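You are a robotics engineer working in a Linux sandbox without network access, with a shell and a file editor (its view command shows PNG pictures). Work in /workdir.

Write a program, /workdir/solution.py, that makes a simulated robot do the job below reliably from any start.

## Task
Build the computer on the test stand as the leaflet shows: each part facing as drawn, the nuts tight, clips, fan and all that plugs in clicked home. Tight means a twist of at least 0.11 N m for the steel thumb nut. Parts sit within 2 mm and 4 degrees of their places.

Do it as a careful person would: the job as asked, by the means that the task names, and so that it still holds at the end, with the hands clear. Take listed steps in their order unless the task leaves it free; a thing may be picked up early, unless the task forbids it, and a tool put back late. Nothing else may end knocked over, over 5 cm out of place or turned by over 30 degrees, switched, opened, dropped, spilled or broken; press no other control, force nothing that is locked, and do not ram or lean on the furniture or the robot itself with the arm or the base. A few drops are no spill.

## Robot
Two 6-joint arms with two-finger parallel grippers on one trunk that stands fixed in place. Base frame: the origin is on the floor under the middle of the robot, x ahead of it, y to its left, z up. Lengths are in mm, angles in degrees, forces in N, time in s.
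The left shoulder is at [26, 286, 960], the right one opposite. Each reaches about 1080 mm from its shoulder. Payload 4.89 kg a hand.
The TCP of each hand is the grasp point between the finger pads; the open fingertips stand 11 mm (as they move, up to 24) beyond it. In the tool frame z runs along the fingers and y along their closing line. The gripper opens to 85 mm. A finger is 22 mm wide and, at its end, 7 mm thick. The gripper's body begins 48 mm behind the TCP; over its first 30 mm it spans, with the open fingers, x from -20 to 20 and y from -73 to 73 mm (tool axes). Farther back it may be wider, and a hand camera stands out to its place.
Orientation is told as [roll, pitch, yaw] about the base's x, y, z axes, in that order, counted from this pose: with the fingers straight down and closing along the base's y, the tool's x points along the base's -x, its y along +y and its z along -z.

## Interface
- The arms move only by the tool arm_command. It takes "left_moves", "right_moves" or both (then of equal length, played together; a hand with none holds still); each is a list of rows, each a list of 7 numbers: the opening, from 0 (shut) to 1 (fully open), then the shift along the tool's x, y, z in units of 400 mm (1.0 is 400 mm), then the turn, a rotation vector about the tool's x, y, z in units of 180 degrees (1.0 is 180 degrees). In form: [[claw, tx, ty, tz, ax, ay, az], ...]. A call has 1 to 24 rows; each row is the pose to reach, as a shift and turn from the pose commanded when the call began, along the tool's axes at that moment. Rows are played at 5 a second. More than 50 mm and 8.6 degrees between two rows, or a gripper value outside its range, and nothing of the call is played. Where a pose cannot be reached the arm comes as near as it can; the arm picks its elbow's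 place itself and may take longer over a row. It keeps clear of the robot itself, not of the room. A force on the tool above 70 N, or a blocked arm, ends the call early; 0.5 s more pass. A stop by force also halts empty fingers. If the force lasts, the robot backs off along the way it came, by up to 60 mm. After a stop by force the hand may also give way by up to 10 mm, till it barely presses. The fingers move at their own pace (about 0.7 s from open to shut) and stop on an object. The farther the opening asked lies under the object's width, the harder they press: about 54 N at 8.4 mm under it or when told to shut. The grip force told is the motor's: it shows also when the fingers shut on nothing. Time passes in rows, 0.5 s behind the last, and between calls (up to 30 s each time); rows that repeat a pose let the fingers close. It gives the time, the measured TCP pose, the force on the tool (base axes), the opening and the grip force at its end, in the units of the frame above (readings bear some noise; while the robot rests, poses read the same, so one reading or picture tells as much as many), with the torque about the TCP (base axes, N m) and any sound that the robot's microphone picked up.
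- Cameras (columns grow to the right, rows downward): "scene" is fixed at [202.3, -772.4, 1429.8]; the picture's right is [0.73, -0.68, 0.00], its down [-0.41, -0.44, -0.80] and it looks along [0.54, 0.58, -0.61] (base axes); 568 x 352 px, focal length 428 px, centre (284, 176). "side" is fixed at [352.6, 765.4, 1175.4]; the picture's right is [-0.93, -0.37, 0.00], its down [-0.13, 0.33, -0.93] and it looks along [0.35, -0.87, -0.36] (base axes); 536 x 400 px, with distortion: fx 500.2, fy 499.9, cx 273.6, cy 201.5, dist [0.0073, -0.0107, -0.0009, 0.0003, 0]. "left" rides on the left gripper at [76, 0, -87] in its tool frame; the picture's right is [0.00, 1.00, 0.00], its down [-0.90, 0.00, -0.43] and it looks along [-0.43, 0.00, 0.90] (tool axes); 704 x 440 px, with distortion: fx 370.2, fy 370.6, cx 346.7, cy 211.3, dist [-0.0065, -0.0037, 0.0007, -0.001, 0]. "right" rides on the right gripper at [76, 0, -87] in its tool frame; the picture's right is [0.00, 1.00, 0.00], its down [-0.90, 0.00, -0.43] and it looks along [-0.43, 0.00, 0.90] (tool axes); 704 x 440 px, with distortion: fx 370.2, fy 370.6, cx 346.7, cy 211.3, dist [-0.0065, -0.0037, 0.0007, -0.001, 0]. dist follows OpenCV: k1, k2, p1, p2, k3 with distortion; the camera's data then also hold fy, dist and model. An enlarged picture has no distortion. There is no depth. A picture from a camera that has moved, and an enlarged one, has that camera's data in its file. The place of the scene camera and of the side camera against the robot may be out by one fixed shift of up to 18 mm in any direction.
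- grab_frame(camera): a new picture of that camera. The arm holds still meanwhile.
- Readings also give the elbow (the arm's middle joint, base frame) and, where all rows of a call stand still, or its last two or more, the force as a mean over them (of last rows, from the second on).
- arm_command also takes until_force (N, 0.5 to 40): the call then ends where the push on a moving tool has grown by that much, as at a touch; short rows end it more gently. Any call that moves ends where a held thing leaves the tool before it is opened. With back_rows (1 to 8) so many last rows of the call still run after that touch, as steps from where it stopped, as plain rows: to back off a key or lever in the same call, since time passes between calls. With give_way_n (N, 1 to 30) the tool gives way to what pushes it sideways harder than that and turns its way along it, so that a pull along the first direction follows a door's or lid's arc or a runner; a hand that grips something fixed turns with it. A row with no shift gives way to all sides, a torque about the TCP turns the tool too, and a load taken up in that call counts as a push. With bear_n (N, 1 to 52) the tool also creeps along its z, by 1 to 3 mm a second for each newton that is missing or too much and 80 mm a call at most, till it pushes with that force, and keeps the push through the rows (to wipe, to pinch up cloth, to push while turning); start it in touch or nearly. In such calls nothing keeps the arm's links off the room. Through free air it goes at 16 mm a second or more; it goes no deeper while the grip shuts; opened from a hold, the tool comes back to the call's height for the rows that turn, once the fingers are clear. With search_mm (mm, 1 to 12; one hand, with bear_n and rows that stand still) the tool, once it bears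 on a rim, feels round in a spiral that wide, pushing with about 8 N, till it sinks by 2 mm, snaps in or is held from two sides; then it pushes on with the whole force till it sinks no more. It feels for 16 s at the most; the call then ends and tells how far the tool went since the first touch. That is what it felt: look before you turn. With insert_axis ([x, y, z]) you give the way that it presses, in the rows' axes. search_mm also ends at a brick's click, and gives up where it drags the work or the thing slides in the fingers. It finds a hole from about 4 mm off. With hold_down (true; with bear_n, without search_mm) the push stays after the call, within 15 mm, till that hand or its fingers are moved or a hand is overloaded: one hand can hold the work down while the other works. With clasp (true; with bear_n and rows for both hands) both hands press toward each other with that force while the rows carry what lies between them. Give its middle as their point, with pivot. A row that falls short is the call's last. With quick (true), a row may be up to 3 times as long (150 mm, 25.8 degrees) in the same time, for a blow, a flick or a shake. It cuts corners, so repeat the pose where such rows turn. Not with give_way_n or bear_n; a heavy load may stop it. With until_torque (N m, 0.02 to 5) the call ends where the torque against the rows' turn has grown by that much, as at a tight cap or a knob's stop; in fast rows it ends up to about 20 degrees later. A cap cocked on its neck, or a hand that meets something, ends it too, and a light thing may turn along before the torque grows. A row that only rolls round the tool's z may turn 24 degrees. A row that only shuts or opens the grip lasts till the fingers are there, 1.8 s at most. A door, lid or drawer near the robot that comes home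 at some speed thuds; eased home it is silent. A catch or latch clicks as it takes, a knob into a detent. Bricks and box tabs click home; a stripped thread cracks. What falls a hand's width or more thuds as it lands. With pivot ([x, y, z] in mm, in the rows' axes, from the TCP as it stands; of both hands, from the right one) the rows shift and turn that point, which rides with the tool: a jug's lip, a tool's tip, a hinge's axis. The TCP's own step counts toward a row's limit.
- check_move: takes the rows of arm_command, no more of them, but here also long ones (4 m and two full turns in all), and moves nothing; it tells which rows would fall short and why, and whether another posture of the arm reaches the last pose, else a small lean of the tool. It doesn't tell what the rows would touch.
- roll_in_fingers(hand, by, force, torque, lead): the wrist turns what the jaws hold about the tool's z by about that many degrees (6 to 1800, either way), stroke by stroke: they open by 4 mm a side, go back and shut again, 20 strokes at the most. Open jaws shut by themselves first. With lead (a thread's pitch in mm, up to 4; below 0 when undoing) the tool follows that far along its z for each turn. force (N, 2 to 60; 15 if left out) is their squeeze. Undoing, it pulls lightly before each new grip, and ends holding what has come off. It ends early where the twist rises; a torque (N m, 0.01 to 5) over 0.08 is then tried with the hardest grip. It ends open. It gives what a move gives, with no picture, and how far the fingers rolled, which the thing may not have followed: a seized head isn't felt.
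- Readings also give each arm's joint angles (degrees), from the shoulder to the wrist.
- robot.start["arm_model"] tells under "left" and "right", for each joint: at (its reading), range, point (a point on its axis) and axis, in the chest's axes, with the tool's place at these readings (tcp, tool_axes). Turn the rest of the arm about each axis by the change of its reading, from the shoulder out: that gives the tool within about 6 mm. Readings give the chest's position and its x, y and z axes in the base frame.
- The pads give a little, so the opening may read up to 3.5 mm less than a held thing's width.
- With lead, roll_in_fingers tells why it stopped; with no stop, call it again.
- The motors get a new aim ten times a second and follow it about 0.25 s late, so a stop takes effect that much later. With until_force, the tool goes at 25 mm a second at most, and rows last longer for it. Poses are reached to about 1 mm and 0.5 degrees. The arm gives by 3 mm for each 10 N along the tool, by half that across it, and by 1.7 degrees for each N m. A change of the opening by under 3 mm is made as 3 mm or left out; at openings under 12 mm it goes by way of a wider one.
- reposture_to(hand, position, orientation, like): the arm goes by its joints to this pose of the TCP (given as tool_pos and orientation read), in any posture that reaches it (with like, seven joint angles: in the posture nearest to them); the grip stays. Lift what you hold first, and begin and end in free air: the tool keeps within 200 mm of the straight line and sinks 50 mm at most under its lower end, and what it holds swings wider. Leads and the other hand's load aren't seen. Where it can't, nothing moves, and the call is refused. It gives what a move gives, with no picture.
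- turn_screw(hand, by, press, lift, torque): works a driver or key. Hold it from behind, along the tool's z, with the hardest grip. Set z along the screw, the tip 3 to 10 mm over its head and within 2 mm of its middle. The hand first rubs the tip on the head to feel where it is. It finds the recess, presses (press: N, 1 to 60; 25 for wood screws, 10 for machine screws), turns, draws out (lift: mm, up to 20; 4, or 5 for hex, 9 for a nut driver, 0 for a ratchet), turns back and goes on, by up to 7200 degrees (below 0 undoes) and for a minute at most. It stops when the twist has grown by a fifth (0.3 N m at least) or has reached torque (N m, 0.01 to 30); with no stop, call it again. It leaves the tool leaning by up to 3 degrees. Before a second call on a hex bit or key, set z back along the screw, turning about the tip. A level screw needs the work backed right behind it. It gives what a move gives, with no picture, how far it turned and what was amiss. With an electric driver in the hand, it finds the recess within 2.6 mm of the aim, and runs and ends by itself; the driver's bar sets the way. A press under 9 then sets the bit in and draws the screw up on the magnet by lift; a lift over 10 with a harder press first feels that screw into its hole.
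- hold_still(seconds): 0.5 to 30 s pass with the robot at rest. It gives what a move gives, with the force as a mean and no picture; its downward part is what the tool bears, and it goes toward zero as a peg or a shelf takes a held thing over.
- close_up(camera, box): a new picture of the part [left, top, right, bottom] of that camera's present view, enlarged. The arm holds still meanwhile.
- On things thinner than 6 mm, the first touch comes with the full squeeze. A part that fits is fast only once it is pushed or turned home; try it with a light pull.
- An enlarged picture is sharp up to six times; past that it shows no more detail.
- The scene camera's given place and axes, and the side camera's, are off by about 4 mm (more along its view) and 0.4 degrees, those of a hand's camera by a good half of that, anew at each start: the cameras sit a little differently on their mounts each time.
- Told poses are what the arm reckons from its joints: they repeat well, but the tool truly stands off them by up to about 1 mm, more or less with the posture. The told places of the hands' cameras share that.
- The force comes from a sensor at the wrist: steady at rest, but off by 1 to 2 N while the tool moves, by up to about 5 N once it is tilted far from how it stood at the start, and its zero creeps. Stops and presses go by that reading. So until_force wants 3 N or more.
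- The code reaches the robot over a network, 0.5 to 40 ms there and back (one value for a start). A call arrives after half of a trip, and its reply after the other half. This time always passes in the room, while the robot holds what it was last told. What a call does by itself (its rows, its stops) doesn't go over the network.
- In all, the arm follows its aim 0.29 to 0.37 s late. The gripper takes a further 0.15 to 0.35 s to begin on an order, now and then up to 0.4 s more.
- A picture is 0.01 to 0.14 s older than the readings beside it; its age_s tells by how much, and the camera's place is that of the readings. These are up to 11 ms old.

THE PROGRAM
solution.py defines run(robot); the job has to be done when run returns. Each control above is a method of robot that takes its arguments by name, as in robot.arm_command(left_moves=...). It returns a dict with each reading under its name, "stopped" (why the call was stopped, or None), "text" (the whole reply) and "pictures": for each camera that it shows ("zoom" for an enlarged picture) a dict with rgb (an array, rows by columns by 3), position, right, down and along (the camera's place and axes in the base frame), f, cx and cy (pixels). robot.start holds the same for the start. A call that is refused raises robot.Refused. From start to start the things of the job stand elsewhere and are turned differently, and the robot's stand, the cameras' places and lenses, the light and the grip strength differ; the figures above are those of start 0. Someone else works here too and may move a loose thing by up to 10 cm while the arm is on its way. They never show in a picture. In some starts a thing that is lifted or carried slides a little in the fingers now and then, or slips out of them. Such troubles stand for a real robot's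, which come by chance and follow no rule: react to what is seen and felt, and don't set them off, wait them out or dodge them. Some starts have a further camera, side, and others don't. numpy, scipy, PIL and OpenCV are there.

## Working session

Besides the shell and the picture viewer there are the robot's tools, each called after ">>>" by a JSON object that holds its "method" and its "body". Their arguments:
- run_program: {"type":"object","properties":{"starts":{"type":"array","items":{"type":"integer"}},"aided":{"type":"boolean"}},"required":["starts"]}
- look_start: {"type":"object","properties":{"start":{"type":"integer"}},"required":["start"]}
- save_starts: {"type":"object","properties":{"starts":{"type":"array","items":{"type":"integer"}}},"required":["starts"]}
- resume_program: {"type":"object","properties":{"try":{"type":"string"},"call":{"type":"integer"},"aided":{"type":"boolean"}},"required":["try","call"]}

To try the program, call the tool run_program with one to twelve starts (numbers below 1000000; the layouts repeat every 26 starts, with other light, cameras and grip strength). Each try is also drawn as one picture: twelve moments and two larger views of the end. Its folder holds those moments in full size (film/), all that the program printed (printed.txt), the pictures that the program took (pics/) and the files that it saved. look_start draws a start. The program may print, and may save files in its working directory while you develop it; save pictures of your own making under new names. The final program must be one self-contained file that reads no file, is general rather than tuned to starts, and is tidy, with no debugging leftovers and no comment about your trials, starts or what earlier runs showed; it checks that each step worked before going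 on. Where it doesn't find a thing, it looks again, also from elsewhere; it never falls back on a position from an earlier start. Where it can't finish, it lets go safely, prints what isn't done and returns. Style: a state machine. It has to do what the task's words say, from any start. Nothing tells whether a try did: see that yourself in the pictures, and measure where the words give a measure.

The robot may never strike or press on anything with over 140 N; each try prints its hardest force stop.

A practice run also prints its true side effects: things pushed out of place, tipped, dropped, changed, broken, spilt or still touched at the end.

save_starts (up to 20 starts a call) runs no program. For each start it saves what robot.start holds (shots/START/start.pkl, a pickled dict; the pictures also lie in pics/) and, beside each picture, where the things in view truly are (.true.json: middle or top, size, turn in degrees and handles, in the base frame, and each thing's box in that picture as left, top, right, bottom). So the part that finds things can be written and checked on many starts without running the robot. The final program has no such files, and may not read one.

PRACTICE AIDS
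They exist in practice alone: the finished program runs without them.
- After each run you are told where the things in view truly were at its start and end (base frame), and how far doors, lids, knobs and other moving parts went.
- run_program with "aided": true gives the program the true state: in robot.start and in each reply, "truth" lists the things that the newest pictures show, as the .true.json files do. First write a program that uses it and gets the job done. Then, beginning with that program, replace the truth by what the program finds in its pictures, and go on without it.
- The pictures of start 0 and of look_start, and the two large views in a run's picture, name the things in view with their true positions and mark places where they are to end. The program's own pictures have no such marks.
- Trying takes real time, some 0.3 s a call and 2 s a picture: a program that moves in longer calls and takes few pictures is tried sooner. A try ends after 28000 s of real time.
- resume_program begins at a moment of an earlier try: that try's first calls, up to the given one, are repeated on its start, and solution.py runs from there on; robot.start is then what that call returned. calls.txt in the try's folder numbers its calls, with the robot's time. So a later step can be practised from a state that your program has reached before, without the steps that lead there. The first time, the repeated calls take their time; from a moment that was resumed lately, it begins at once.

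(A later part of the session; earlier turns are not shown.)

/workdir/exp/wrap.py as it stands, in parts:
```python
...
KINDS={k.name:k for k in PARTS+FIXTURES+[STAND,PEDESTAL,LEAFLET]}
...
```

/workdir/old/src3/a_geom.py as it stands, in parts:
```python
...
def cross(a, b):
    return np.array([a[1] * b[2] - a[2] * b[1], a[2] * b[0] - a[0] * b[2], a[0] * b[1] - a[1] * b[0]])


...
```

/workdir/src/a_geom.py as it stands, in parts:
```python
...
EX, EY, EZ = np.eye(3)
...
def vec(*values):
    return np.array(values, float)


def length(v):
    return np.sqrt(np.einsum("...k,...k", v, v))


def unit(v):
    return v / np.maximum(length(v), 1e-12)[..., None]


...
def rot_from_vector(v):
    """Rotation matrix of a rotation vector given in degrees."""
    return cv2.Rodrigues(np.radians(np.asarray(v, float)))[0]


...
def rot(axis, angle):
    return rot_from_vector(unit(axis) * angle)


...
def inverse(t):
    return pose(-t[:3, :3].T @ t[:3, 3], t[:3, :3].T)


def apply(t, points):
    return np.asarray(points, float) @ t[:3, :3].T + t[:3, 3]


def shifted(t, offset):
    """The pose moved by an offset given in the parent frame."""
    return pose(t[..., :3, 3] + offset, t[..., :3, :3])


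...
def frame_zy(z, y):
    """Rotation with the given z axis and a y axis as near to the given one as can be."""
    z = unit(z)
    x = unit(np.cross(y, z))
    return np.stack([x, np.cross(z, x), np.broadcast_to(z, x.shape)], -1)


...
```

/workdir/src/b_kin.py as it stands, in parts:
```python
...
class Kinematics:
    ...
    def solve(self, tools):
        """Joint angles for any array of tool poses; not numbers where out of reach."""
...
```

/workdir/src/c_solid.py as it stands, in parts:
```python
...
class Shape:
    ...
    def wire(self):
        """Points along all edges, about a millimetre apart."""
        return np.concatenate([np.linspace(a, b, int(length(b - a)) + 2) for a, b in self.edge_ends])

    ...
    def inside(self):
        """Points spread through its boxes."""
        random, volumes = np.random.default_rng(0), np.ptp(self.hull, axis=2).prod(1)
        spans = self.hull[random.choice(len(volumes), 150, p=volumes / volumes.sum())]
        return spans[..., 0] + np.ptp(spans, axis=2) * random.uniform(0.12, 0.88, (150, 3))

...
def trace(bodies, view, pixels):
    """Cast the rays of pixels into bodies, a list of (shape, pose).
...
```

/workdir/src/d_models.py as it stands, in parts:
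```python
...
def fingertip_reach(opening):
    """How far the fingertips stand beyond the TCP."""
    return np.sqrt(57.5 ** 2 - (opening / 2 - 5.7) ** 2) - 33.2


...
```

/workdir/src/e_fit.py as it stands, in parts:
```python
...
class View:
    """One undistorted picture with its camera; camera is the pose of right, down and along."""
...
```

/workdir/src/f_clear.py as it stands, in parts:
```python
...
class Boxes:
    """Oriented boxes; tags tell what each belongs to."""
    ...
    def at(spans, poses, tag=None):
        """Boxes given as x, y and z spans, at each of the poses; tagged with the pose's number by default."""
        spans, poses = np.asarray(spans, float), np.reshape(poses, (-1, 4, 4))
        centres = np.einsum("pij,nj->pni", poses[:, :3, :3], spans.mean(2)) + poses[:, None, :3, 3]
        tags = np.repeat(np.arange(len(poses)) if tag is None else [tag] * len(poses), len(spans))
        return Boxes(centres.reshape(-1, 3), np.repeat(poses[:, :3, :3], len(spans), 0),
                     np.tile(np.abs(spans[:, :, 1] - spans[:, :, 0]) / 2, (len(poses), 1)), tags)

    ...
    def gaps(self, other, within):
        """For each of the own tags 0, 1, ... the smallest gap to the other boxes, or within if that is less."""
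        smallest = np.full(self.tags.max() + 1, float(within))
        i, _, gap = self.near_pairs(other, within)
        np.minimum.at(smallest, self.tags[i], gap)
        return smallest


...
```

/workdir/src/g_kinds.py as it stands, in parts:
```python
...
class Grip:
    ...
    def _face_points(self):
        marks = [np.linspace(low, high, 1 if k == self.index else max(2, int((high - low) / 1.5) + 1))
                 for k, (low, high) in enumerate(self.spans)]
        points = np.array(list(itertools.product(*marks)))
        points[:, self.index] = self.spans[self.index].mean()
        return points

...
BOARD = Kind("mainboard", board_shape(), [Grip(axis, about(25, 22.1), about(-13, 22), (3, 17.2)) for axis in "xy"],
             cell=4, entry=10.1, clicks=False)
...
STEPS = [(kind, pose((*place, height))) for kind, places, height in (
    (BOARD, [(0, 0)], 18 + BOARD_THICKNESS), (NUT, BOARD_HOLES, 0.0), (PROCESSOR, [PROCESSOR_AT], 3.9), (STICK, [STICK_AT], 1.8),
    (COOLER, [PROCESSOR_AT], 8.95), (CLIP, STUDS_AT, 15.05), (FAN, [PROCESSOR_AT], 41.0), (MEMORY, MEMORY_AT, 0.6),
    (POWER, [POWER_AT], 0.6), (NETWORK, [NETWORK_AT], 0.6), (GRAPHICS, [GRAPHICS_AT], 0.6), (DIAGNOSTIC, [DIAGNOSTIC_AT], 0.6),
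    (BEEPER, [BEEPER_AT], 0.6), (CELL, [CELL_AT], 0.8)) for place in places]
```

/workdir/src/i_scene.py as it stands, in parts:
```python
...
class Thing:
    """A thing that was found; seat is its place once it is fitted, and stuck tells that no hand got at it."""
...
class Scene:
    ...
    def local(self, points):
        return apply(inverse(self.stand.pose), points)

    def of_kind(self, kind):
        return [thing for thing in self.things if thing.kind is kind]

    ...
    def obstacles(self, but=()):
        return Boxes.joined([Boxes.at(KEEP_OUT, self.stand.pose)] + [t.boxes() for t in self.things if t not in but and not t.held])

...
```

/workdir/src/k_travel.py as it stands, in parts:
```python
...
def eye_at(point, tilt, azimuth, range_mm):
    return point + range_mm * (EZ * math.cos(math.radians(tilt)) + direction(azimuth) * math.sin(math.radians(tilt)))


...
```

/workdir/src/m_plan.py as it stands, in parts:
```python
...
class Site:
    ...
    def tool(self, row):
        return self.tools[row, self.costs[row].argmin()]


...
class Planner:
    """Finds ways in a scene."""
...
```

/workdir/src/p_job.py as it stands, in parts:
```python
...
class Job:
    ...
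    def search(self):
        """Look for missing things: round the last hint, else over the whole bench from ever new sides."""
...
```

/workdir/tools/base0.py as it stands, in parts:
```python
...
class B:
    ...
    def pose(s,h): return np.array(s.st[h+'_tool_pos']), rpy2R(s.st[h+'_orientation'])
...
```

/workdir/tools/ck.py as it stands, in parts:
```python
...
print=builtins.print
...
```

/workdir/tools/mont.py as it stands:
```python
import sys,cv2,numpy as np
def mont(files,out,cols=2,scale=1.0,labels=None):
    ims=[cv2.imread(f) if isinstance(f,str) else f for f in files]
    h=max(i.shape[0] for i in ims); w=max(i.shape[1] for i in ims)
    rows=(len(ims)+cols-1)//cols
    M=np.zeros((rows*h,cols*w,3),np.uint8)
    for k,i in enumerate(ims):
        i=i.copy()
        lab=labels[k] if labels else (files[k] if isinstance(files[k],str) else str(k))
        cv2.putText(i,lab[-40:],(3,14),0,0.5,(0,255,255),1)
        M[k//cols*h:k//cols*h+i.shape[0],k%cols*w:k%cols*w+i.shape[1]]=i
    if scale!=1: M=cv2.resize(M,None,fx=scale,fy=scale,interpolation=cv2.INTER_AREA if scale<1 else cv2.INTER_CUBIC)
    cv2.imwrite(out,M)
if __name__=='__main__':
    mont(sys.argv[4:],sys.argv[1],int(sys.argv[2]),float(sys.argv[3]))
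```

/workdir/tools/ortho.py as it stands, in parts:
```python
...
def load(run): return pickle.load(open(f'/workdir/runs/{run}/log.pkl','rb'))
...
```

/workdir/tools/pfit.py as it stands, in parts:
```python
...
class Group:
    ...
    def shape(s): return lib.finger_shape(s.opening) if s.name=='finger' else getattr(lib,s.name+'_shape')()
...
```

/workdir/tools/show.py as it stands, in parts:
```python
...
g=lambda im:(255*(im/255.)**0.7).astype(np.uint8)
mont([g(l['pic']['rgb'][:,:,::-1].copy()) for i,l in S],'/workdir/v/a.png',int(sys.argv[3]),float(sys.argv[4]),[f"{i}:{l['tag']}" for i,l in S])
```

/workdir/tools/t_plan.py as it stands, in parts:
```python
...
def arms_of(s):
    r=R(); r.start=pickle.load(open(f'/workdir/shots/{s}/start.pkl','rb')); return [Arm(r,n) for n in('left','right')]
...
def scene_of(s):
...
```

```bash
cd /workdir/tools; export OMP_NUM_THREADS=1; cat > t_bite.py <<'E'
from ck import *
import collections
def bite(kind,w,tool):
    best=(0,0,-1)
    for n,g in enumerate(kind.grips):
        if abs(g.width-w)<1.0 and abs(tool[g.index,1])>0.9:
            p=apply(inverse(tool),g._face_points()); u=(np.abs(p[:,0])<11)&(p[:,2]<fingertip_reach(g.width))
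            if u.any(): best=max(best,(fingertip_reach(g.width)-p[u,2].min(),u.sum(),n))
    return best
S=collections.defaultdict(list)
for d in sorted(glob.glob(W+'runs/03[3-9]_*')+glob.glob(W+'runs/0[4-9]?_*')):
    if not os.path.exists(d+'/log.txt'): continue
    Ls=open(d+'/log.txt').read().splitlines(); way=None
    for i,l in enumerate(Ls):
        m=re.search(r'way_(to_seat|aside|over|to_turn) [lr]\d+/t(\d+)/w(\d+)(R?) in part \[(.*?)\]\[(.*?)\]',l)
        if m: way=m
        s=re.match(r'\[(\d+)\] (PICK|PASS_OVER) (.*) step',l)
        if s and way:
            kind=KINDS[s[3]]; tool=pose(np.array(way[5].split(),float),Rotation.from_euler('xyz',np.array(way[6].split(),float),degrees=True).as_matrix())
            out='ok'; states=0
            for x in Ls[i+1:i+60]:
                if re.match(r'\[\d+\] (PICK|PASS_OVER|CHECK|CHOOSE|TIGHTEN)',x): break
                if '>>' in x:
                    out='shut' if 'did not shut' in x else 'met' if 'met something' in x else 'slid' if 'slid in' in x else 'left' if 'left the tool' in x or 'come along' in x or 'lost' in x else 'skip' if 'no longer' in x or 'clear way' in x else 'nih' if 'not in the hand' in x else 'ok'
                    if out=='left': out+=re.search(r'row (\d+)',x)[1] if 'row' in x else ''
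                    break
            if out=='skip': continue
            b=bite(kind,float(way[3]),tool)
            S[(kind.name,s[2],way[3]+way[4])].append((round(b[0],1),out,d[-11:]+'@'+s[1]))
for k in sorted(S):
    v=S[k]; bins=[(lo,hi) for lo,hi in((-1,2.8),(2.8,3.9),(3.9,5.2),(5.2,8),(8,99))]
    print(k,' '.join(f"<{hi}:{sum(o!='ok' for b,o,_ in v if lo<b<=hi)}/{sum(lo<b<=hi for b,o,_ in v)}" for lo,hi in bins if any(lo<b<=hi for b,o,_ in v)),dict(collections.Counter(o.rstrip('0123456789') for b,o,_ in v if o!='ok')))
    if len(sys.argv)>1: print('      ',[x for x in v if x[1] in('shut','met','nih')][:8])
E
python t_bite.py | cut -c1-200
```

```text
('beeper', 'PASS_OVER', '12') <2.8:0/7 <5.2:2/4 {'shut': 1, 'left': 1}
('beeper', 'PICK', '12') <2.8:1/1 <3.9:4/22 <5.2:0/27 <8:0/2 {'met': 4, 'left': 1}
('beeper', 'PICK', '17') <5.2:1/3 <8:0/4 {'left': 1}
('beeper', 'PICK', '18R') <2.8:0/1 {}
('coin cell', 'PASS_OVER', '4') <2.8:1/1 {'left': 1}
('coin cell', 'PICK', '21') <2.8:20/20 <3.9:4/4 <99:0/2 {'shut': 22, 'left': 2}
('coin cell', 'PICK', '4') <3.9:0/1 <8:3/21 <99:0/4 {'left': 1, 'nih': 2}
('cooler', 'PICK', '58') <99:0/28 {}
('cooler clip', 'PASS_OVER', '13') <2.8:0/4 <99:0/3 {}
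('cooler clip', 'PICK', '13') <3.9:0/6 <5.2:0/40 <8:1/21 <99:4/11 {'shut': 5}
('cooler clip', 'PICK', '34') <5.2:1/1 <8:5/11 <99:0/5 {'shut': 6}
('diagnostic card', 'PASS_OVER', '2') <99:4/5 {'nih': 4}
('diagnostic card', 'PASS_OVER', '72') <99:0/21 {}
('diagnostic card', 'PICK', '40') <2.8:0/2 <3.9:0/1 <5.2:0/20 <8:0/12 {}
('diagnostic card', 'PICK', '72') <2.8:0/3 <3.9:0/1 <5.2:0/1 <8:0/7 <99:0/1 {}
('fan', 'PICK', '50') <99:0/25 {}
('graphics card', 'PASS_OVER', '13') <99:0/3 {}
('graphics card', 'PASS_OVER', '6') <99:1/21 {'left': 1}
('graphics card', 'PICK', '13') <99:0/4 {}
('graphics card', 'PICK', '52R') <2.8:0/1 {}
('graphics card', 'PICK', '57') <3.9:0/1 <5.2:1/5 <8:1/5 <99:1/30 {'shut': 2, 'left': 1}
('graphics card', 'PICK', '6') <99:0/2 {}
('graphics card', 'PICK', '64R') <2.8:1/1 {'left': 1}
('graphics card', 'PICK', '68R') <2.8:1/1 {'left': 1}
('mainboard', 'PICK', '22') <99:3/61 {'left': 3}
('memory module', 'PICK', '6') <2.8:0/1 <3.9:1/2 <5.2:1/29 <99:1/25 {'left': 3}
('network card', 'PASS_OVER', '2') <99:0/2 {}
('network card', 'PASS_OVER', '72') <99:3/24 {'left': 3}
('network card', 'PICK', '44') <2.8:1/2 <3.9:0/2 <5.2:1/25 <8:0/19 <99:0/3 {'left': 1, 'shut': 1}
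('network card', 'PICK', '48R') <2.8:0/1 {}
('network card', 'PICK', '72') <2.8:0/1 <3.9:0/4 <5.2:0/1 <8:0/3 {}
('power module', 'PASS_OVER', '52') <99:0/1 {}
('power module', 'PASS_OVER', '8') <99:1/6 {'left': 1}
('power module', 'PICK', '18R') <2.8:3/3 {'left': 1, 'shut': 2}
('power module', 'PICK', '36R') <2.8:0/4 {}
('power module', 'PICK', '38') <2.8:0/2 {}
('power module', 'PICK', '38R') <2.8:0/1 {}
('power module', 'PICK', '52') <3.9:0/1 <5.2:0/8 <8:1/22 <99:0/4 {'slid': 1}
('power module', 'PICK', '54R') <2.8:0/1 {}
('power module', 'PICK', '56R') <2.8:1/1 {'left': 1}
('power module', 'PICK', '58R') <2.8:1/1 {'left': 1}
('processor', 'PICK', '33') <2.8:1/5 <3.9:0/1 {'left': 1}
('processor', 'PICK', '38') <2.8:0/1 <3.9:3/28 {'slid': 2, 'left': 1}
('storage stick', 'PASS_OVER', '22') <5.2:0/1 <99:1/1 {'slid': 1}
('storage stick', 'PICK', '22') <5.2:1/10 <8:2/20 {'left': 2, 'shut': 1}
('storage stick', 'PICK', '80') <5.2:0/2 {}
('thumb nut', 'PICK', '10') <2.8:1/1 {'shut': 1}
('thumb nut', 'PICK', '16') <5.2:1/21 <8:14/193 <99:9/15 {'left': 9, 'met': 5, 'shut': 9, 'nih': 1}
('thumb nut', 'PICK', '16R') <2.8:1/1 {'shut': 1}
('thumb nut', 'PICK', '18R') <2.8:1/2 {'shut': 1}
```

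```bash
cd /workdir; cat tools/t_plan.py; cat src/c_solid.py | sed -n 1,140p
```

```text
from lib import *
import os
class R: pass
K={k.name:k for k in PARTS+FIXTURES}
def arms_of(s):
    r=R(); r.start=pickle.load(open(f'/workdir/shots/{s}/start.pkl','rb')); return [Arm(r,n) for n in('left','right')]
def txt(w): return 'NONE' if w is None else f"{w.arm.name[0]}{w.cost:.0f}/t{angle_between(w.tool[:3,2],-EZ):.0f}"+(f"/w{w.grasp.width:.0f}" if w.grasp else f" drag{w.shift[:2].round()}")
import json,glob
def truth_of(s): return [t for f in glob.glob(f'/workdir/shots/{s}/pics/*.true.json') for t in json.load(open(f)) if 'centre' in t]
def scene_of(s):
    B,T=pickle.load(open(f'/workdir/v/scene{s}.pkl','rb')); sc=Scene(B); sc.things+=[Thing(K[n],p,q) for n,p,q in T if n in K]; TR=truth_of(s)
    st=[t for t in TR if 'stand' in t['name']]
    for t in sc.things:
        if t.loose:
            up=t.kind.side_up(t.pose); R_=rot_between(t.pose[:3,:3]@up,EZ); c=t.centre
            m=[x for x in TR if t.kind.name.split()[-1] in x['name'] and length((c-x['centre'])[:2])<14]; t.m=m[0] if m else None
            flat=angle_between(t.pose[:3,:3]@up,EZ)<(28 if t.kind in(STICK,NUT,COOLER,BOARD) else 14)
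            if flat and (up[2]<.9 or t.kind not in(MEMORY,CELL,GRAPHICS,NETWORK,DIAGNOSTIC,PROCESSOR)) and t.kind is not BOARD:
                if angle_between(t.pose[:3,:3]@up,EZ)<8 and t.kind in(POWER,NETWORK,DIAGNOSTIC,GRAPHICS,BEEPER): R_=np.eye(3)
                p=pose(c-R_@t.pose[:3,:3]@t.kind.shape.centre,R_@t.pose[:3,:3]); low=apply(p,t.kind.shape.vertices)[:,2].min()-sc.level
                x,y,_=sc.local(c); g=0
                if abs(x)<125 and abs(y)<104: g=6
                for h in sc.things:
                    if h.kind in(RACK,BLOCK):
                        q=apply(inverse(h.pose),c); sp=h.kind.shape.spans[0]
                        if abs(q[0])<sp[0][1] and abs(q[1])<sp[1][1]: g=sp[2][1]
                t.pose=shifted(p,EZ*(g-low)) if low<g+6 else p
            if t.kind is BOARD:
                p=pose(c-R_@t.pose[:3,:3]@t.kind.shape.centre,R_@t.pose[:3,:3]); t.pose=shifted(p,EZ*(sc.level+29-apply(p,t.kind.shape.centre)[2]))
    return sc
if __name__=='__main__':
  for s in map(int,sys.argv[1:]):
    sc=scene_of(s); B=sc.stand.pose
    arms=arms_of(s); pl=Planner(sc,arms); out=[]; t0=time.process_time()
    def aside(t):
        w=pl.way_aside(t); out.append(f'[aside {t.kind.name[:4]} {txt(w)}'+('' if w else f' {np.round(sc.local(t.centre))}')+']')
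        if w: t.pose=pl.way_down(w.arm,w.grasp,w.tool@w.grasp.hold).tool@w.grasp.hold
        return w
    for t in sc.loose_in(Boxes.at([((-128,128),(-108,108),(0,100))],B),sc.of_kind(BOARD)[0]): aside(t)
    board=B@STEPS[0][1]
    for kind,seat in [(BOARD,np.eye(4))]+STEPS[1:]:
        C=[t for t in sc.of_kind(kind) if t.loose]
        if not C: out.append(kind.name+' missing'); continue
        t=C[0]; o=sc.lying_on(t)
        if o: aside(o)
        t1=time.process_time(); w=pl.way_to_seat(t,board@seat); x=kind.name[:4]+':'+txt(w)
        if w:
            d=pl.way_in(w.arm,w.grasp,board@seat)
            if d is None or d.cost>26:
                w.arm.grasp=w.grasp; h=pl.way_over(w.arm,board@seat); w.arm.grasp=None; x+='>'+txt(h)
                d=h and pl.way_in(h.arm,h.grasp,board@seat)
            x+='>t%.0f'%angle_between(d.tool[:3,2],-EZ) if d else '>NONE'
        else:
            x+=' aside '+txt(pl.way_aside(t))
            for a in arms:
                r=[]
                for site in (pl.pick_site(a,t),pl.seat_site(a,t,board@seat,kind.grasps)):
                    n=np.isfinite(site.costs.min(1)).sum()
                    for c in np.array_split(np.arange(len(site.checked)),200): site.check(c)
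                    r.append(f'{n}>{np.isfinite(site.costs.min(1)).sum()}')
                x+=f' {a.name[0]}'+','.join(r)
            o=sc.nearest_loose(t)
            x+=f' T{t.m and (t.m["centre"][2]-740,t.m["tilt"])} at{np.round(sc.local(t.centre))}up{np.round(t.pose[2,:3],1)} near {o and o.kind.name[:4]}'
        t.pose=board@seat; t.seat=seat
        if kind is NUT: x+=' s'+str(min(((round(c),a.name[0],st,round(float(angle_between(T[:3,2],-EZ)))) for a in arms for c,T,st in [pl.strokes(a,t)] if c<999),default=None))
        dt=time.process_time()-t1; out.append(x+(f' ({dt:.0f}s)' if dt>9 else ''))
    print(s,f'{time.process_time()-t0:.0f}s',' | '.join(o for o in out if 'aside NONE' in o or re.search('aside .... NONE|>NONE|sNone|s\\)',o) or (':NONE' in o and o[:4] not in('cool','beep'))),flush=True)


# ----------------------------------------------------------------------------
# Shapes: every thing is a set of coloured convex solids.
# ----------------------------------------------------------------------------

class Solid:
    """A convex solid spanned between two polygons with equally many corners."""

    def __init__(self, lower, upper, colour, smooth=False):
        lower, upper = np.asarray(lower, float), np.asarray(upper, float)
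        count = len(lower)
        self.colour = np.asarray(colour, float)
        self.vertices = np.vstack([lower, upper])
        ring, after = np.arange(count), np.roll(np.arange(count), -1)
        caps = [np.cross(p - p.mean(0), p[after] - p.mean(0)).sum(0) for p in (lower, upper)]
        normals = np.vstack([np.cross(upper[after] - lower, upper - lower[after]), caps])
        anchors = np.vstack([lower, lower[:1], upper[:1]])
        normals /= np.linalg.norm(normals, axis=1, keepdims=True)
        normals *= np.sign(np.sum(normals * (anchors - self.vertices.mean(0)), axis=1))[:, None]
        self.normals, self.offsets = normals, np.sum(normals * anchors, axis=1)
        self.edge_ends = np.stack([np.vstack([lower, upper, lower]), np.vstack([lower[after], upper[after], upper])], 1)
        faces = np.stack([np.tile(ring, 3), np.r_[[count] * count, [count + 1] * count, np.roll(ring, 1)]], 1)
        self.edge_normals = normals[faces]
        self.edge_smooth = np.r_[np.zeros(2 * count, bool), np.full(count, smooth)]


def extrude(axis, span, polygon, colour, smooth=False, far_polygon=None):
    """A prism along axis 'x', 'y' or 'z'; the polygon lists the two other coordinates in their order."""
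    index = "xyz".index(axis)
    ends = (polygon, polygon if far_polygon is None else far_polygon)
    lower, upper = (np.insert(np.asarray(p, float), index, level, axis=1) for p, level in zip(ends, span))
    return Solid(lower, upper, colour, smooth)


def box(xs, ys, zs, colour):
    return extrude("z", zs, [(xs[0], ys[0]), (xs[1], ys[0]), (xs[1], ys[1]), (xs[0], ys[1])], colour)


def about(middle, size):
    return middle - size / 2, middle + size / 2


def cylinder(axis, span, centre, diameter, colour, far_diameter=None, sides=24):
    angles = (np.arange(sides) + 0.5) * 2 * np.pi / sides
    circle = np.column_stack([np.cos(angles), np.sin(angles)]) / 2
    far = diameter if far_diameter is None else far_diameter
    return extrude(axis, span, circle * diameter + centre, colour, sides > 8, circle * far + centre)


def wall(axis, span, inner, outer, zs, lead, colour):
    """A socket's wall along axis 'x' or 'y' with a lead-in (width, depth) at its inner top edge."""
    top_inner = inner + math.copysign(lead[0], outer - inner)
    profile = [(outer, zs[0]), (inner, zs[0]), (inner, zs[1] - lead[1]), (top_inner, zs[1]), (outer, zs[1])]
    return extrude(axis, span, profile, colour)


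def socket(centre, inner, outer, zs, lead, colour, corners=None):
    """Four walls round a rectangular pocket; with corners, only wall pieces that long at each corner."""
    solids = []
    for along, axis in enumerate("xy"):
        across = 1 - along
        low, high = about(centre[along], outer[along])
        spans = [(low, high)] if corners is None else [(low, low + corners[along]), (high - corners[along], high)]
        for span, sign in itertools.product(spans, (-0.5, 0.5)):
            solids.append(wall(axis, span, centre[across] + sign * inner[across],
                               centre[across] + sign * outer[across], zs, lead, colour))
    return solids


class Shape:
    """Solids for the eye, and boxes (x, y and z spans) for keeping clear."""

    def __init__(self, solids):
        self.solids = solids
        self.edge_ends = np.concatenate([s.edge_ends for s in solids])
        self.edge_normals = np.concatenate([s.edge_normals for s in solids])
        self.edge_smooth = np.concatenate([s.edge_smooth for s in solids])
        self.vertices = np.concatenate([s.vertices for s in solids])
        self.first_vertex = np.cumsum([0] + [len(s.vertices) for s in solids[:-1]])
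        self.low, self.high = self.vertices.min(0), self.vertices.max(0)
        self.centre = (self.low + self.high) / 2
        self.radius = float(np.linalg.norm(self.vertices - self.centre, axis=1).max())
        self.spans = np.array([np.column_stack([s.vertices.min(0), s.vertices.max(0)]) for s in solids])
        self.hull = self.spans[np.ptp(self.spans, axis=2).min(1) > 0.1]
        self.corners = np.array(list(itertools.product(*zip(self.low, self.high))))

    def wire(self):
        """Points along all edges, about a millimetre apart."""
        return np.concatenate([np.linspace(a, b, int(length(b - a)) + 2) for a, b in self.edge_ends])

    def inside(self):
        """Points spread through its boxes."""
        random, volumes = np.random.default_rng(0), np.ptp(self.hull, axis=2).prod(1)
        spans = self.hull[random.choice(len(volumes), 150, p=volumes / volumes.sum())]
        return spans[..., 0] + np.ptp(spans, axis=2) * random.uniform(0.12, 0.88, (150, 3))

    def holds(self, points, rim=0.0):
        """Which of the points, given in its own frame, lie in its boxes or within a rim of them."""
        return np.all((points[:, None] > self.hull[:, :, 0] - rim) & (points[:, None] < self.hull[:, :, 1] + rim), axis=2).any(1)

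    def resting(self, up):
        """The pose in which it stands over the origin with a direction of its own up."""
        rotation = rot_between(up, EZ)
        return pose(-(rotation @ self.centre) * (1, 1, 0) - EZ * (self.vertices @ rotation[2]).min(), rotation)


def trace(bodies, view, pixels):
    """Cast the rays of pixels into bodies, a list of (shape, pose).

    Gives for each ray the depth, the body's index (-1 for none), the colour and the normal of what it meets.
    """
    count = len(pixels)
    depth, owner = np.full(count, np.inf), np.full(count, -1)
    colour, normal = np.zeros((count, 3)), np.zeros((count, 3))
    rays = view.rays(pixels)
    for index, (shape, placed) in enumerate(bodies):
        corners, corner_depth = view.project(apply(placed, shape.vertices))
        behind = np.minimum.reduceat(corner_depth, shape.first_vertex) < 5
        low = np.minimum.reduceat(corners, shape.first_vertex)
        high = np.maximum.reduceat(corners, shape.first_vertex)
        near = ((pixels[:, 0] >= low[:, :1]) & (pixels[:, 0] <= high[:, :1])
                & (pixels[:, 1] >= low[:, 1:]) & (pixels[:, 1] <= high[:, 1:]) & ~behind[:, None])
        origin = apply(inverse(placed), view.position)
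        local = rays @ placed[:3, :3]
        for number in np.flatnonzero(near.any(1)):
            solid, which = shape.solids[number], np.flatnonzero(near[number])
            slope = local[which] @ solid.normals.T
            slope[np.abs(slope) < 1e-9] = 1e-9
            crossing = (solid.offsets - solid.normals @ origin) / slope
            entering = np.where(slope < 0, crossing, -np.inf)
            face = entering.argmax(1)
            enter = entering[np.arange(len(which)), face]
            hit = (enter < np.where(slope > 0, crossing, np.inf).min(1)) & (enter < depth[which]) & (enter > 0)
            which = which[hit]
            depth[which], owner[which], colour[which] = enter[hit], index, solid.colour
            normal[which] = solid.normals[face[hit]] @ placed[:3, :3].T
    return depth, owner, colour, normal
```

```bash
cd /workdir; sed -n 40,234p src/d_models.py
```

```text
STICK_AT = (-40, -2)
MEMORY_AT = [(52, 12), (73, 12)]
POWER_AT = (100, 5)
NETWORK_AT = (-50, -31)
GRAPHICS_AT = (-25, -56)
DIAGNOSTIC_AT = (-40, -84)
CELL_AT = (28, -83)
BEEPER_AT = (70, -78)


def square(size):
    return about(0, size)


def slab(centre, size, zs, colour):
    return box(about(centre[0], size[0]), about(centre[1], size[1]), zs, colour)


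def decal(level):
    return level - 0.03, level + 0.03


def board_shape():
    solids = [box(square(226), square(186), (-BOARD_THICKNESS, 0), BOARD_BLUE),
              box((-113, -89), (-5, 60.1), (0, 27.2), ALUMINIUM),
              slab(PROCESSOR_AT, (45, 45), (0, 3), BLACK),
              extrude("z", decal(0), [(-58, 14), (-44.6, 14), (-58, 27.4)], YELLOW),
              slab(STICK_AT, (76, 18), (0, 1), BLACK),
              box((-86, -82.8), about(STICK_AT[1], 22.2), (0, 6.3), ORANGE),
              slab((25, -13), (22, 22), (0, 3), BLACK),
              cylinder("z", (0, 6.6), BEEPER_AT, 13.2, WHITE),
              cylinder("z", decal(6.6), BEEPER_AT, 5.6, (90, 90, 90))]
    for hole in BOARD_HOLES:
        solids += [cylinder("z", decal(0), hole, 12.1, WHITE), cylinder("z", decal(0.03), hole, 5.1, HOLE)]
    for centre in STUDS_AT:
        solids += [cylinder("z", (0, 12.1), centre, 10.1, BRASS, sides=6),
                   cylinder("z", (12.1, 26.4), centre, 5.1, STEEL),
                   cylinder("z", (26.4, 27.9), centre, 5.1, STEEL, 2.5)]
    solids += socket(PROCESSOR_AT, (38.3, 38.3), (45.2, 45.2), (3, 6.5), (1.2, 1.4), WHITE, (10.4, 10.4))
    solids += socket(STICK_AT, (81, 23), (86, 28), (0, 5.4), (1, 1.1), BLACK, (7.4, 7.4))
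    solids += socket(POWER_AT, (7.8, 50.8), (13.7, 56.7), (0, 6.5), (1.0, 1.0), WHITE)
    solids.append(slab(POWER_AT, (7.8, 50.8), (0, 0.6), BLACK))
    for centre in MEMORY_AT:
        solids += socket(centre, (2.6, 134), (8.5, 142), (0, 6.4), (1, 1), BLACK)
        solids += [wall("x", about(centre[0], 8.5), centre[1] + sign * 67.0, centre[1] + sign * 71, (6.4, 16.1),
                        (2.0, 2.0), colour) for sign, colour in ((-1, WHITE), (1, BLACK))]
    for centre, length, colour in ((NETWORK_AT, 26.7, SLOT_GREEN), (GRAPHICS_AT, 80.7, SLOT_RED),
                                   (DIAGNOSTIC_AT, 40.7, SLOT_PURPLE), (CELL_AT, 10.7, YELLOW)):
        solids += socket(centre, (length, 2.6), (length + 5.8, 8.6), (0, 6.45), (1, 1), colour)
    solids += [slab((25 + k * 3.4, -13), (1.7, 22), (3, 17.2), BLACK) for k in range(-3, 4)]
    solids += [cylinder("z", (0, 8.5), (12 * k - 66, 86), 6.5, STEEL, sides=16) for k in range(8)]
    solids += [slab((-80, y), (8, 8), (0, 5.1), BLACK) for y in (18, 30, 66)]
    return Shape(solids)


def stand_shape():
    """The test stand; its origin lies on the bench under the middle of the four studs."""
    solids = [box(square(249.6), (-104.7, 104.2), (4.8, 6), PLATE), box((-122, -118), (-14, 69), (6, 52), ORANGE)]
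    for hole in BOARD_HOLES:
        solids += [cylinder("z", (6, 18), hole, 10, BRASS, sides=6), cylinder("z", (18, 26.6), hole, 4.05, STEEL),
                   cylinder("z", (26.6, 28.1), hole, 4.05, STEEL, 2)]
    return Shape(solids)


def nut_shape():
    return Shape([cylinder("z", (0, 10), (0, 0), 16.1, STEEL), cylinder("z", (-0.03, 10.03), (0, 0), 4.4, HOLE, sides=16)])


def processor_shape():
    return Shape([box(square(37.5), square(37.5), (0, 1.3), CHIP_GREEN),
                  box(square(33.1), square(33.1), (1.3, 4.6), WHITE),
                  extrude("z", decal(4.6), [(-15.9, -15.9), (-3, -15.9), (-15.9, -3)], YELLOW)])


def stick_shape():
    return Shape([box((-40, -32), square(22.1), (0, 9.7), ORANGE), box((-32, 40), square(22.1), (0, 6.9), BLACK)]
                 + [box((-32, 40), about(4 * k - 10, 2.15), (6.9, 9.7), BLACK) for k in range(6)])


def cooler_shape():
    solids = [box(square(29.8), square(29.8), (0, 3), COPPER), box(square(58.1), square(58.1), (3, 6.7), ALUMINIUM)]
    solids += [box(about(3.55 * k, 1.3), square(58.1), (6.7, 32.1), ALUMINIUM) for k in range(-8, 9)]
    for sign in (-1, 1):
        solids += [box((sign * 29, sign * 54.1), square(16.15), (3, 6.1), ALUMINIUM),
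                   slab((sign * 46, 0), (5.95, 5.95), (2.97, 6.13), (90, 90, 90))]
    return Shape(solids + socket((0, 0), (50.9, 50.9), (58, 58), (32.1, 36.1), (1.5, 1.5), BLACK, (10.5, 10.5)))


def clip_shape():
    return Shape([cylinder("z", (0, 33), (0, 0), 13, CLIP_BLUE), cylinder("z", (33, 34), (0, 0), 13, CLIP_BLUE, 11),
                  cylinder("z", decal(0), (0, 0), 5.8, (14, 38, 76), sides=16)])


def fan_shape():
    return Shape([box(square(50.1), square(50.1), (0, 15), BLACK),
                  cylinder("z", (-0.03, 15.03), (0, 0), 46, (85, 85, 82)),
                  cylinder("z", decal(15.03), (0, 0), 19, WHITE)])


def memory_shape():
    return Shape([box(square(1.9), square(133.4), (0, 5.9), GOLD),
                  box(square(6.35), (-54, 66.7), (5.9, 31), MEMORY_GREEN),
                  box(square(6.35), (-66.7, -54), (5.9, 31), WHITE)])


def power_shape():
    return Shape([box(square(6.7), square(50.1), (0, 6.1), WHITE), box(square(10.6), square(52.2), (6.1, 14.1), WHITE),
                  box((-3.1, -1.1), square(52.1), (14.1, 38), CARD_GOLD),
                  box(decal(-3.1), square(44.4), (17.7, 34.1), WHITE)]
                 + [cylinder("z", (14.1, 35), (2, y), 5.9, COPPER if y < 0 else BLACK, sides=16)
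                    for y in (-20, -12, 4, 12, 20)])


def card_solids(plug, length, height, colour):
    """What the cards share: plug, board, the black strip over the plug and the bracket."""
    return [box(square(plug), square(2), (0, 5.7), GOLD),
            box(square(length), square(2), (5.7, height - 0.2), colour),
            box(square(length - 8), square(6.3), (5.7, 9.3), BLACK),
            box((-length / 2 - 1.6, -length / 2), (-9.1, 3.1), (6.1, height), ALUMINIUM)]


def network_shape():
    return Shape(card_solids(26, 70.3, 43.7, CARD_GREEN) + [box((-35.1, -15), (-8.1, -1), (17.5, 33.4), STEEL),
                                                            box((0, 14), (-2.6, -1), (19.8, 33.2), BLACK)])


def graphics_shape():
    return Shape(card_solids(80.3, 120.3, 57.6, CARD_RED) + [box((-55.2, 56), (-5.1, -1), (8, 53.2), SLOT_RED),
                                                             box((-13, 29), (-12, -5.1), (9.6, 51.6), BLACK)])


def diagnostic_shape():
    return Shape(card_solids(40.2, 70.3, 39.7, CARD_PURPLE) + [box((0, 26.1), (-5, -1), (17.7, 35.4), BLACK)])


def cell_shape():
    return Shape([box(square(10), square(2), (0, 5.7), GOLD), box(square(14.1), square(6.1), (5.7, 10.3), WHITE),
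                  cylinder("y", square(4.4), (0, 19.7), 20.8, YELLOW, sides=32)])


def beeper_shape():
    return Shape([cylinder("z", (0, 1), (0, 0), 2.7, GOLD, 5, sides=16), cylinder("z", (1, 6.1), (0, 0), 5, GOLD, sides=16),
                  cylinder("z", (6.1, 17.4), (0, 0), 12.5, BLACK)])


def rack_shape():
    slots = (((-43, 89), (81, 3)), ((-43, 39), (27, 3)), ((-43, -9), (41, 3)), ((76, -84), (8, 51)))
    return Shape([box(square(230), square(240), (0, 13.5), WOOD)]
                 + [slab(centre, size, decal(13.5), WOOD_SHADE) for centre, size in slots])


def block_shape():
    return Shape([box(square(185), square(92), (0, 12), WOOD)]
                 + [slab((x, 23), (size, size), decal(12), WOOD_SHADE) for x, size in ((-70, 14), (-25, 14), (20, 6))])


def rest_shape():
    return Shape([slab((x, 0), (18, 160), (0, 14), WOOD) for x in (-73, 73)] + [slab((0, 0), (128, 20), (0, 14), WOOD)])


def pedestal_shape():
    return Shape([box(square(46), square(46), (0, 4), WOOD), box(square(28), square(28), (4, 12.5), BLACK)])


def leaflet_shape():
    """The leaflet on its backing; its origin is the middle of its lower edge."""
    return Shape([box(square(420), (0, 300), (-4, 0), WHITE)])


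def fingertip_reach(opening):
    """How far the fingertips stand beyond the TCP."""
    return np.sqrt(57.5 ** 2 - (opening / 2 - 5.7) ** 2) - 33.2


def pad_shape(opening):
    """The two finger pads, in the tool's frame."""
    tip, half, radius, length = fingertip_reach(opening), 10.95, 4.75, 37.35
    arc = [(half - radius + radius * math.cos(a), tip - radius + radius * math.sin(a))
           for a in np.radians(np.linspace(0, 90, 7))]
    outline = [(half, tip - length)] + arc + [(-x, z) for x, z in arc[::-1]] + [(-half, tip - length)]
    face, rubber = opening / 2, 1.53
    solids = []
    for sign in (-1, 1):
        solids += [extrude("y", (sign * face, sign * (face + rubber)), outline, FINGER_GREY, True),
                   extrude("y", (sign * (face + rubber), sign * (face + 6.6)), outline, PAD_GREY, True)]
    return Shape(solids)


def finger_shape(opening):
    """The fingers behind the pads, as far as they stand in the own camera's way."""
    tip, face = fingertip_reach(opening), opening / 2
    profile = [(6.6, -38), (6.6, -6.2), (11.6, -6.2), (13.9, -11.2), (13.9, -38)]
    knuckle = [(2, -56), (1.2, -37.5), (15, -37.5), (47 - 0.14 * opening, -48), (47 - 0.14 * opening, -56)]
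    return Shape([extrude("x", square(width), [(sign * (face + y), tip + z) for y, z in outline], FINGER_GREY)
                  for sign in (-1, 1) for width, outline in ((14.4, profile), (27, knuckle))])
```

```bash
cd /workdir/tools; export OMP_NUM_THREADS=1; cat lib.py | head -20; cat > drop.py <<'E'
"""quasi-static settling of a part among boxes"""
from t_plan import *
def pen(points,B,margin=0.6):
    """for points against boxes: point index, depth (>0 inside), outward normal"""
    near=np.all(np.abs(points[:,None]-B.centres)<B.extents+margin,2); i,j=np.nonzero(near)
    if not len(i): return i,np.zeros(0),np.zeros((0,3))
    loc=np.einsum('pki,pk->pi',B.axes[j],points[i]-B.centres[j]); d=B.halves[j]-np.abs(loc); ax=d.argmin(1); r=np.arange(len(i))
    dep=d[r,ax]; n=B.axes[j,:,ax]*np.sign(loc[r,ax])[:,None]; ok=(dep>-margin)&(np.sort(d,1)[:,1]>0)
    return i[ok],dep[ok],n[ok]
def hullwire(B,step=1.5):
    out=[]
    for c,A,h in zip(B.centres,B.axes,B.halves):
        if h.max()>400: continue
        for k in range(3):
            t=np.linspace(-1,1,int(2*h[k]/step)+2)
            for a,b in itertools.product((-1,1),repeat=2):
                p=np.zeros((len(t),3)); p[:,k]=t; p[:,(k+1)%3]=a; p[:,(k+2)%3]=b; out.append(c+(p*h)@A.T)
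    return np.concatenate(out) if out else np.zeros((0,3))
def settle(shape,T,obst,mu=0.6,steps=400):
    com=shape.inside.mean(0); rg2=(length(shape.inside-com)**2).mean(); M=np.diag([1,1,1,rg2,rg2,rg2.item()])
    c=apply(T,com); keep=np.all(np.abs(obst.centres-c)[:,:2]<obst.extents[:,:2]+shape.radius+45,1)
    obst=Boxes(obst.centres[keep],obst.axes[keep],obst.halves[keep],obst.tags[keep]); ow=hullwire(obst); pw=shape.wire[::1+len(shape.wire)//500]; pw=np.vstack([pw,shape.vertices])
    for _ in range(200):
        if Boxes.at(shape.hull,shifted(T,-1.5*EZ)).gaps(obst,1)[0]<0.2: break
        T=shifted(T,-1.5*EZ)
    calm=0
    for it in range(steps):
        c=apply(T,com); P=apply(T,pw); i,d,n=pen(P,obst); Q=ow[length(ow-c)<shape.radius+8]
        own=Boxes.at(shape.hull,T); i2,d2,n2=pen(Q,own); p=np.vstack([P[i],Q[i2]]); d=np.r_[d,d2]; n=np.vstack([n,-n2])
        g=np.r_[0,0,-0.4,0,0,0]; dx=g
        if len(p):
            if len(p)>150: k=np.argsort(-d)[:150]; p,d,n=p[k],d[k],n[k]
            J=np.hstack([n,np.cross(p-c,n)]); lam=np.zeros(len(p)); F=np.zeros((6,6))
            for outer in range(3):
                act=d-J@dx>0
                for _ in range(6):
                    dx=np.linalg.solve(M+F+300*J[act].T@J[act],M@g+300*J[act].T@np.minimum(d[act],0.3)); new=np.minimum(d,0.3)-J@dx>0
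                    if (new==act).all(): break
                    act=new
                lam=300*np.maximum(np.minimum(d,.3)-J@dx,0); F=np.zeros((6,6))
                for k in np.argsort(-lam)[:12]:
                    if lam[k]<=0: break
                    r=p[k]-c; Jt=(np.eye(3)-np.outer(n[k],n[k]))@np.hstack([np.eye(3),np.cross(np.eye(3),r).T]); F+=mu*min(lam[k],1)/max(length(Jt@dx),0.004)*Jt.T@Jt
        mv=length(dx[:3])+length(dx[3:])*shape.radius; dx=dx*min(1,0.6/max(mv,1e-9))*(min(4,0.5/max(mv,1e-9)) if mv<0.5 else 1)
        Rm=Rotation.from_rotvec(dx[3:]).as_matrix(); T=pose(c+dx[:3]+Rm@(T[:3,3]-c),Rm@T[:3,:3])
        calm=calm+1 if mv<0.012 else 0
        if calm>6: break
    return T
def stage(s,step):
    """the scene of layout s with the steps before step done; gives scene, planner, the part and its seat"""
    sc=scene_of(s); B=sc.stand.pose; board=B@STEPS[0][1]
    sc.things=[t for t in sc.things if not t.loose or t.kind is BOARD or not(abs(sc.local(t.centre)[0])<205 and sc.local(t.centre)[1]>112)]
    for k,(kind,seat) in enumerate([(BOARD,np.eye(4))]+STEPS[1:step+1]):
        C=[t for t in sc.of_kind(kind) if t.loose]
        if not C: C=[Thing(kind,np.eye(4))]; sc.things+=C
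        t=C[0]
        if k<step: t.pose=t.seat=board@seat
    sc.things=[o for o in sc.things if o is t or not(o.loose and abs(sc.local(o.centre)[0])<150 and abs(sc.local(o.centre)[1])<130)]
    return sc,Planner(sc,arms_of(s)),t,board@seat
if __name__=='__main__':
    rng=np.random.default_rng(int(sys.argv[1])); out=[]; t0=time.time()
    for rep in range(int(sys.argv[2])):
        for step in (2,4,5,6,7,8,9,10,11,12,13,14,15,16,17,18):
            s=int(rng.choice([0,1,2,3,4,5,6,7,8,10,11,12,13,14,15,16,17,18,19,20,21,22,23,24,25])); sc,pl,t,seat=stage(s,step); sh=t.kind.shape
            for _ in range(20):
                xy=rng.uniform((-125,-105),(125,95)) if rng.random()<.6 else sc.local(seat[:3,3])[:2]+rng.normal(0,22,2)
                Rm=rot(EZ,rng.normal(0,35))@rot_from_vector(rng.normal(0,rng.choice([6,25,60]),3))@seat[:3,:3]
                T=pose(apply(sc.stand.pose,vec(*xy,100+sh.radius))-Rm@sh.centre,Rm); ob=sc.obstacles([t])
                if Boxes.at(sh.hull,T).gaps(ob,1)[0]>0.5: break
            T=settle(sh,T,ob); out.append((s,step,T))
    pickle.dump(out,open(f'/workdir/v/drops{sys.argv[1]}.pkl','wb')); print(len(out),time.time()-t0)
E
timeout 500 python drop.py 0 1
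```

```text
"""loads the sources with fit parameters P(..) live"""
import re,pickle,sys,time
W='/workdir/'
class PVs(list):
    used=set()
    def __getitem__(s,i): s.used.add(i); return list.__getitem__(s,i)
MSRC=open(W+'src/d_models.py').read()
_m=list(re.finditer(r'\bP\((-?[\d.]+)\)',MSRC))
PV=PVs(float(m.group(1)) for m in _m)
_c=iter(range(9999))
MCODE=compile(re.sub(r'\bP\((-?[\d.]+)\)',lambda m:f'PV[{next(_c)}]',MSRC),'models','exec')
for f in('a_geom','b_kin','c_solid'): exec(compile(open(W+f'src/{f}.py').read(),f,'exec'))
exec(MCODE)
import glob
for f in sorted(glob.glob(W+'src/[e-z]_*.py')): exec(compile(open(f).read(),f,'exec'))
def remodel(): exec(MCODE,globals())
def write_params():
    it=iter(list(PV)); open(W+'src/d_models.py','w').write(re.sub(r'\bP\((-?[\d.]+)\)',lambda m:'P(%.1f)'%next(it),MSRC))
def pline(i): return MSRC.count('\n',0,_m[i].start())+1
_L={}
16 17.136905670166016
```

```bash
cd /workdir/tools; export OMP_NUM_THREADS=1; cat > dropv.py <<'E'
from drop import *
def render(sc,t,az=-60,tilt=35,size=(420,300)):
    eye=eye_at(t.centre,tilt,az,260); cam=pose(eye,frame_zy(t.centre-eye,-EZ)); 
    v=View(np.zeros((size[1],size[0],3),np.uint8),520,(size[0]/2,size[1]/2),cam,np.ones(3,np.float32))
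    px=np.mgrid[:size[1],:size[0]].reshape(2,-1).T[:,::-1].astype(float); things=sc.near(t.centre,140)
    if t not in things: things.append(t)
    d,o,c,n=trace([x.body for x in things],v,px); c=np.where((o==things.index(t))[:,None],0.5*c+(125,0,125),c)
    im=np.where(o[:,None]<0,128,c*(0.6+0.4*n@unit(vec(.3,.5,1)))[:,None]).reshape(size[1],size[0],3)
    return np.clip(im[:,:,::-1]*1.3,0,255).astype(np.uint8).copy()
def sheet(items,f,cols=4):
    ims=[]
    for lab,sc,t in items:
        im=render(sc,t); cv2.putText(im,lab,(3,14),0,.45,(0,255,255)); ims.append(im)
    while len(ims)%cols: ims.append(ims[0]*0)
    cv2.imwrite(f,np.vstack([np.hstack(ims[k:k+cols]) for k in range(0,len(ims),cols)]))
if __name__=='__main__':
    items=[]
    for a in sys.argv[1:]:
        f,k=map(int,a.split(':')); s,step,T=pickle.load(open(f'/workdir/v/drops{f}.pkl','rb'))[k]; sc,pl,t,seat=stage(s,step); t.pose=T
        items.append((f'{a} {t.kind.name}',sc,t))
    sheet(items,'/workdir/v/a.png')
E
python dropv.py 0:{0..15}; (timeout 560 python drop.py 1 10 > /tmp/d1.txt 2>&1 &); timeout 560 python drop.py 2 10; sleep 10; cat /tmp/d1.txt
```

```text
160 183.79839754104614
160 193.44486594200134
```

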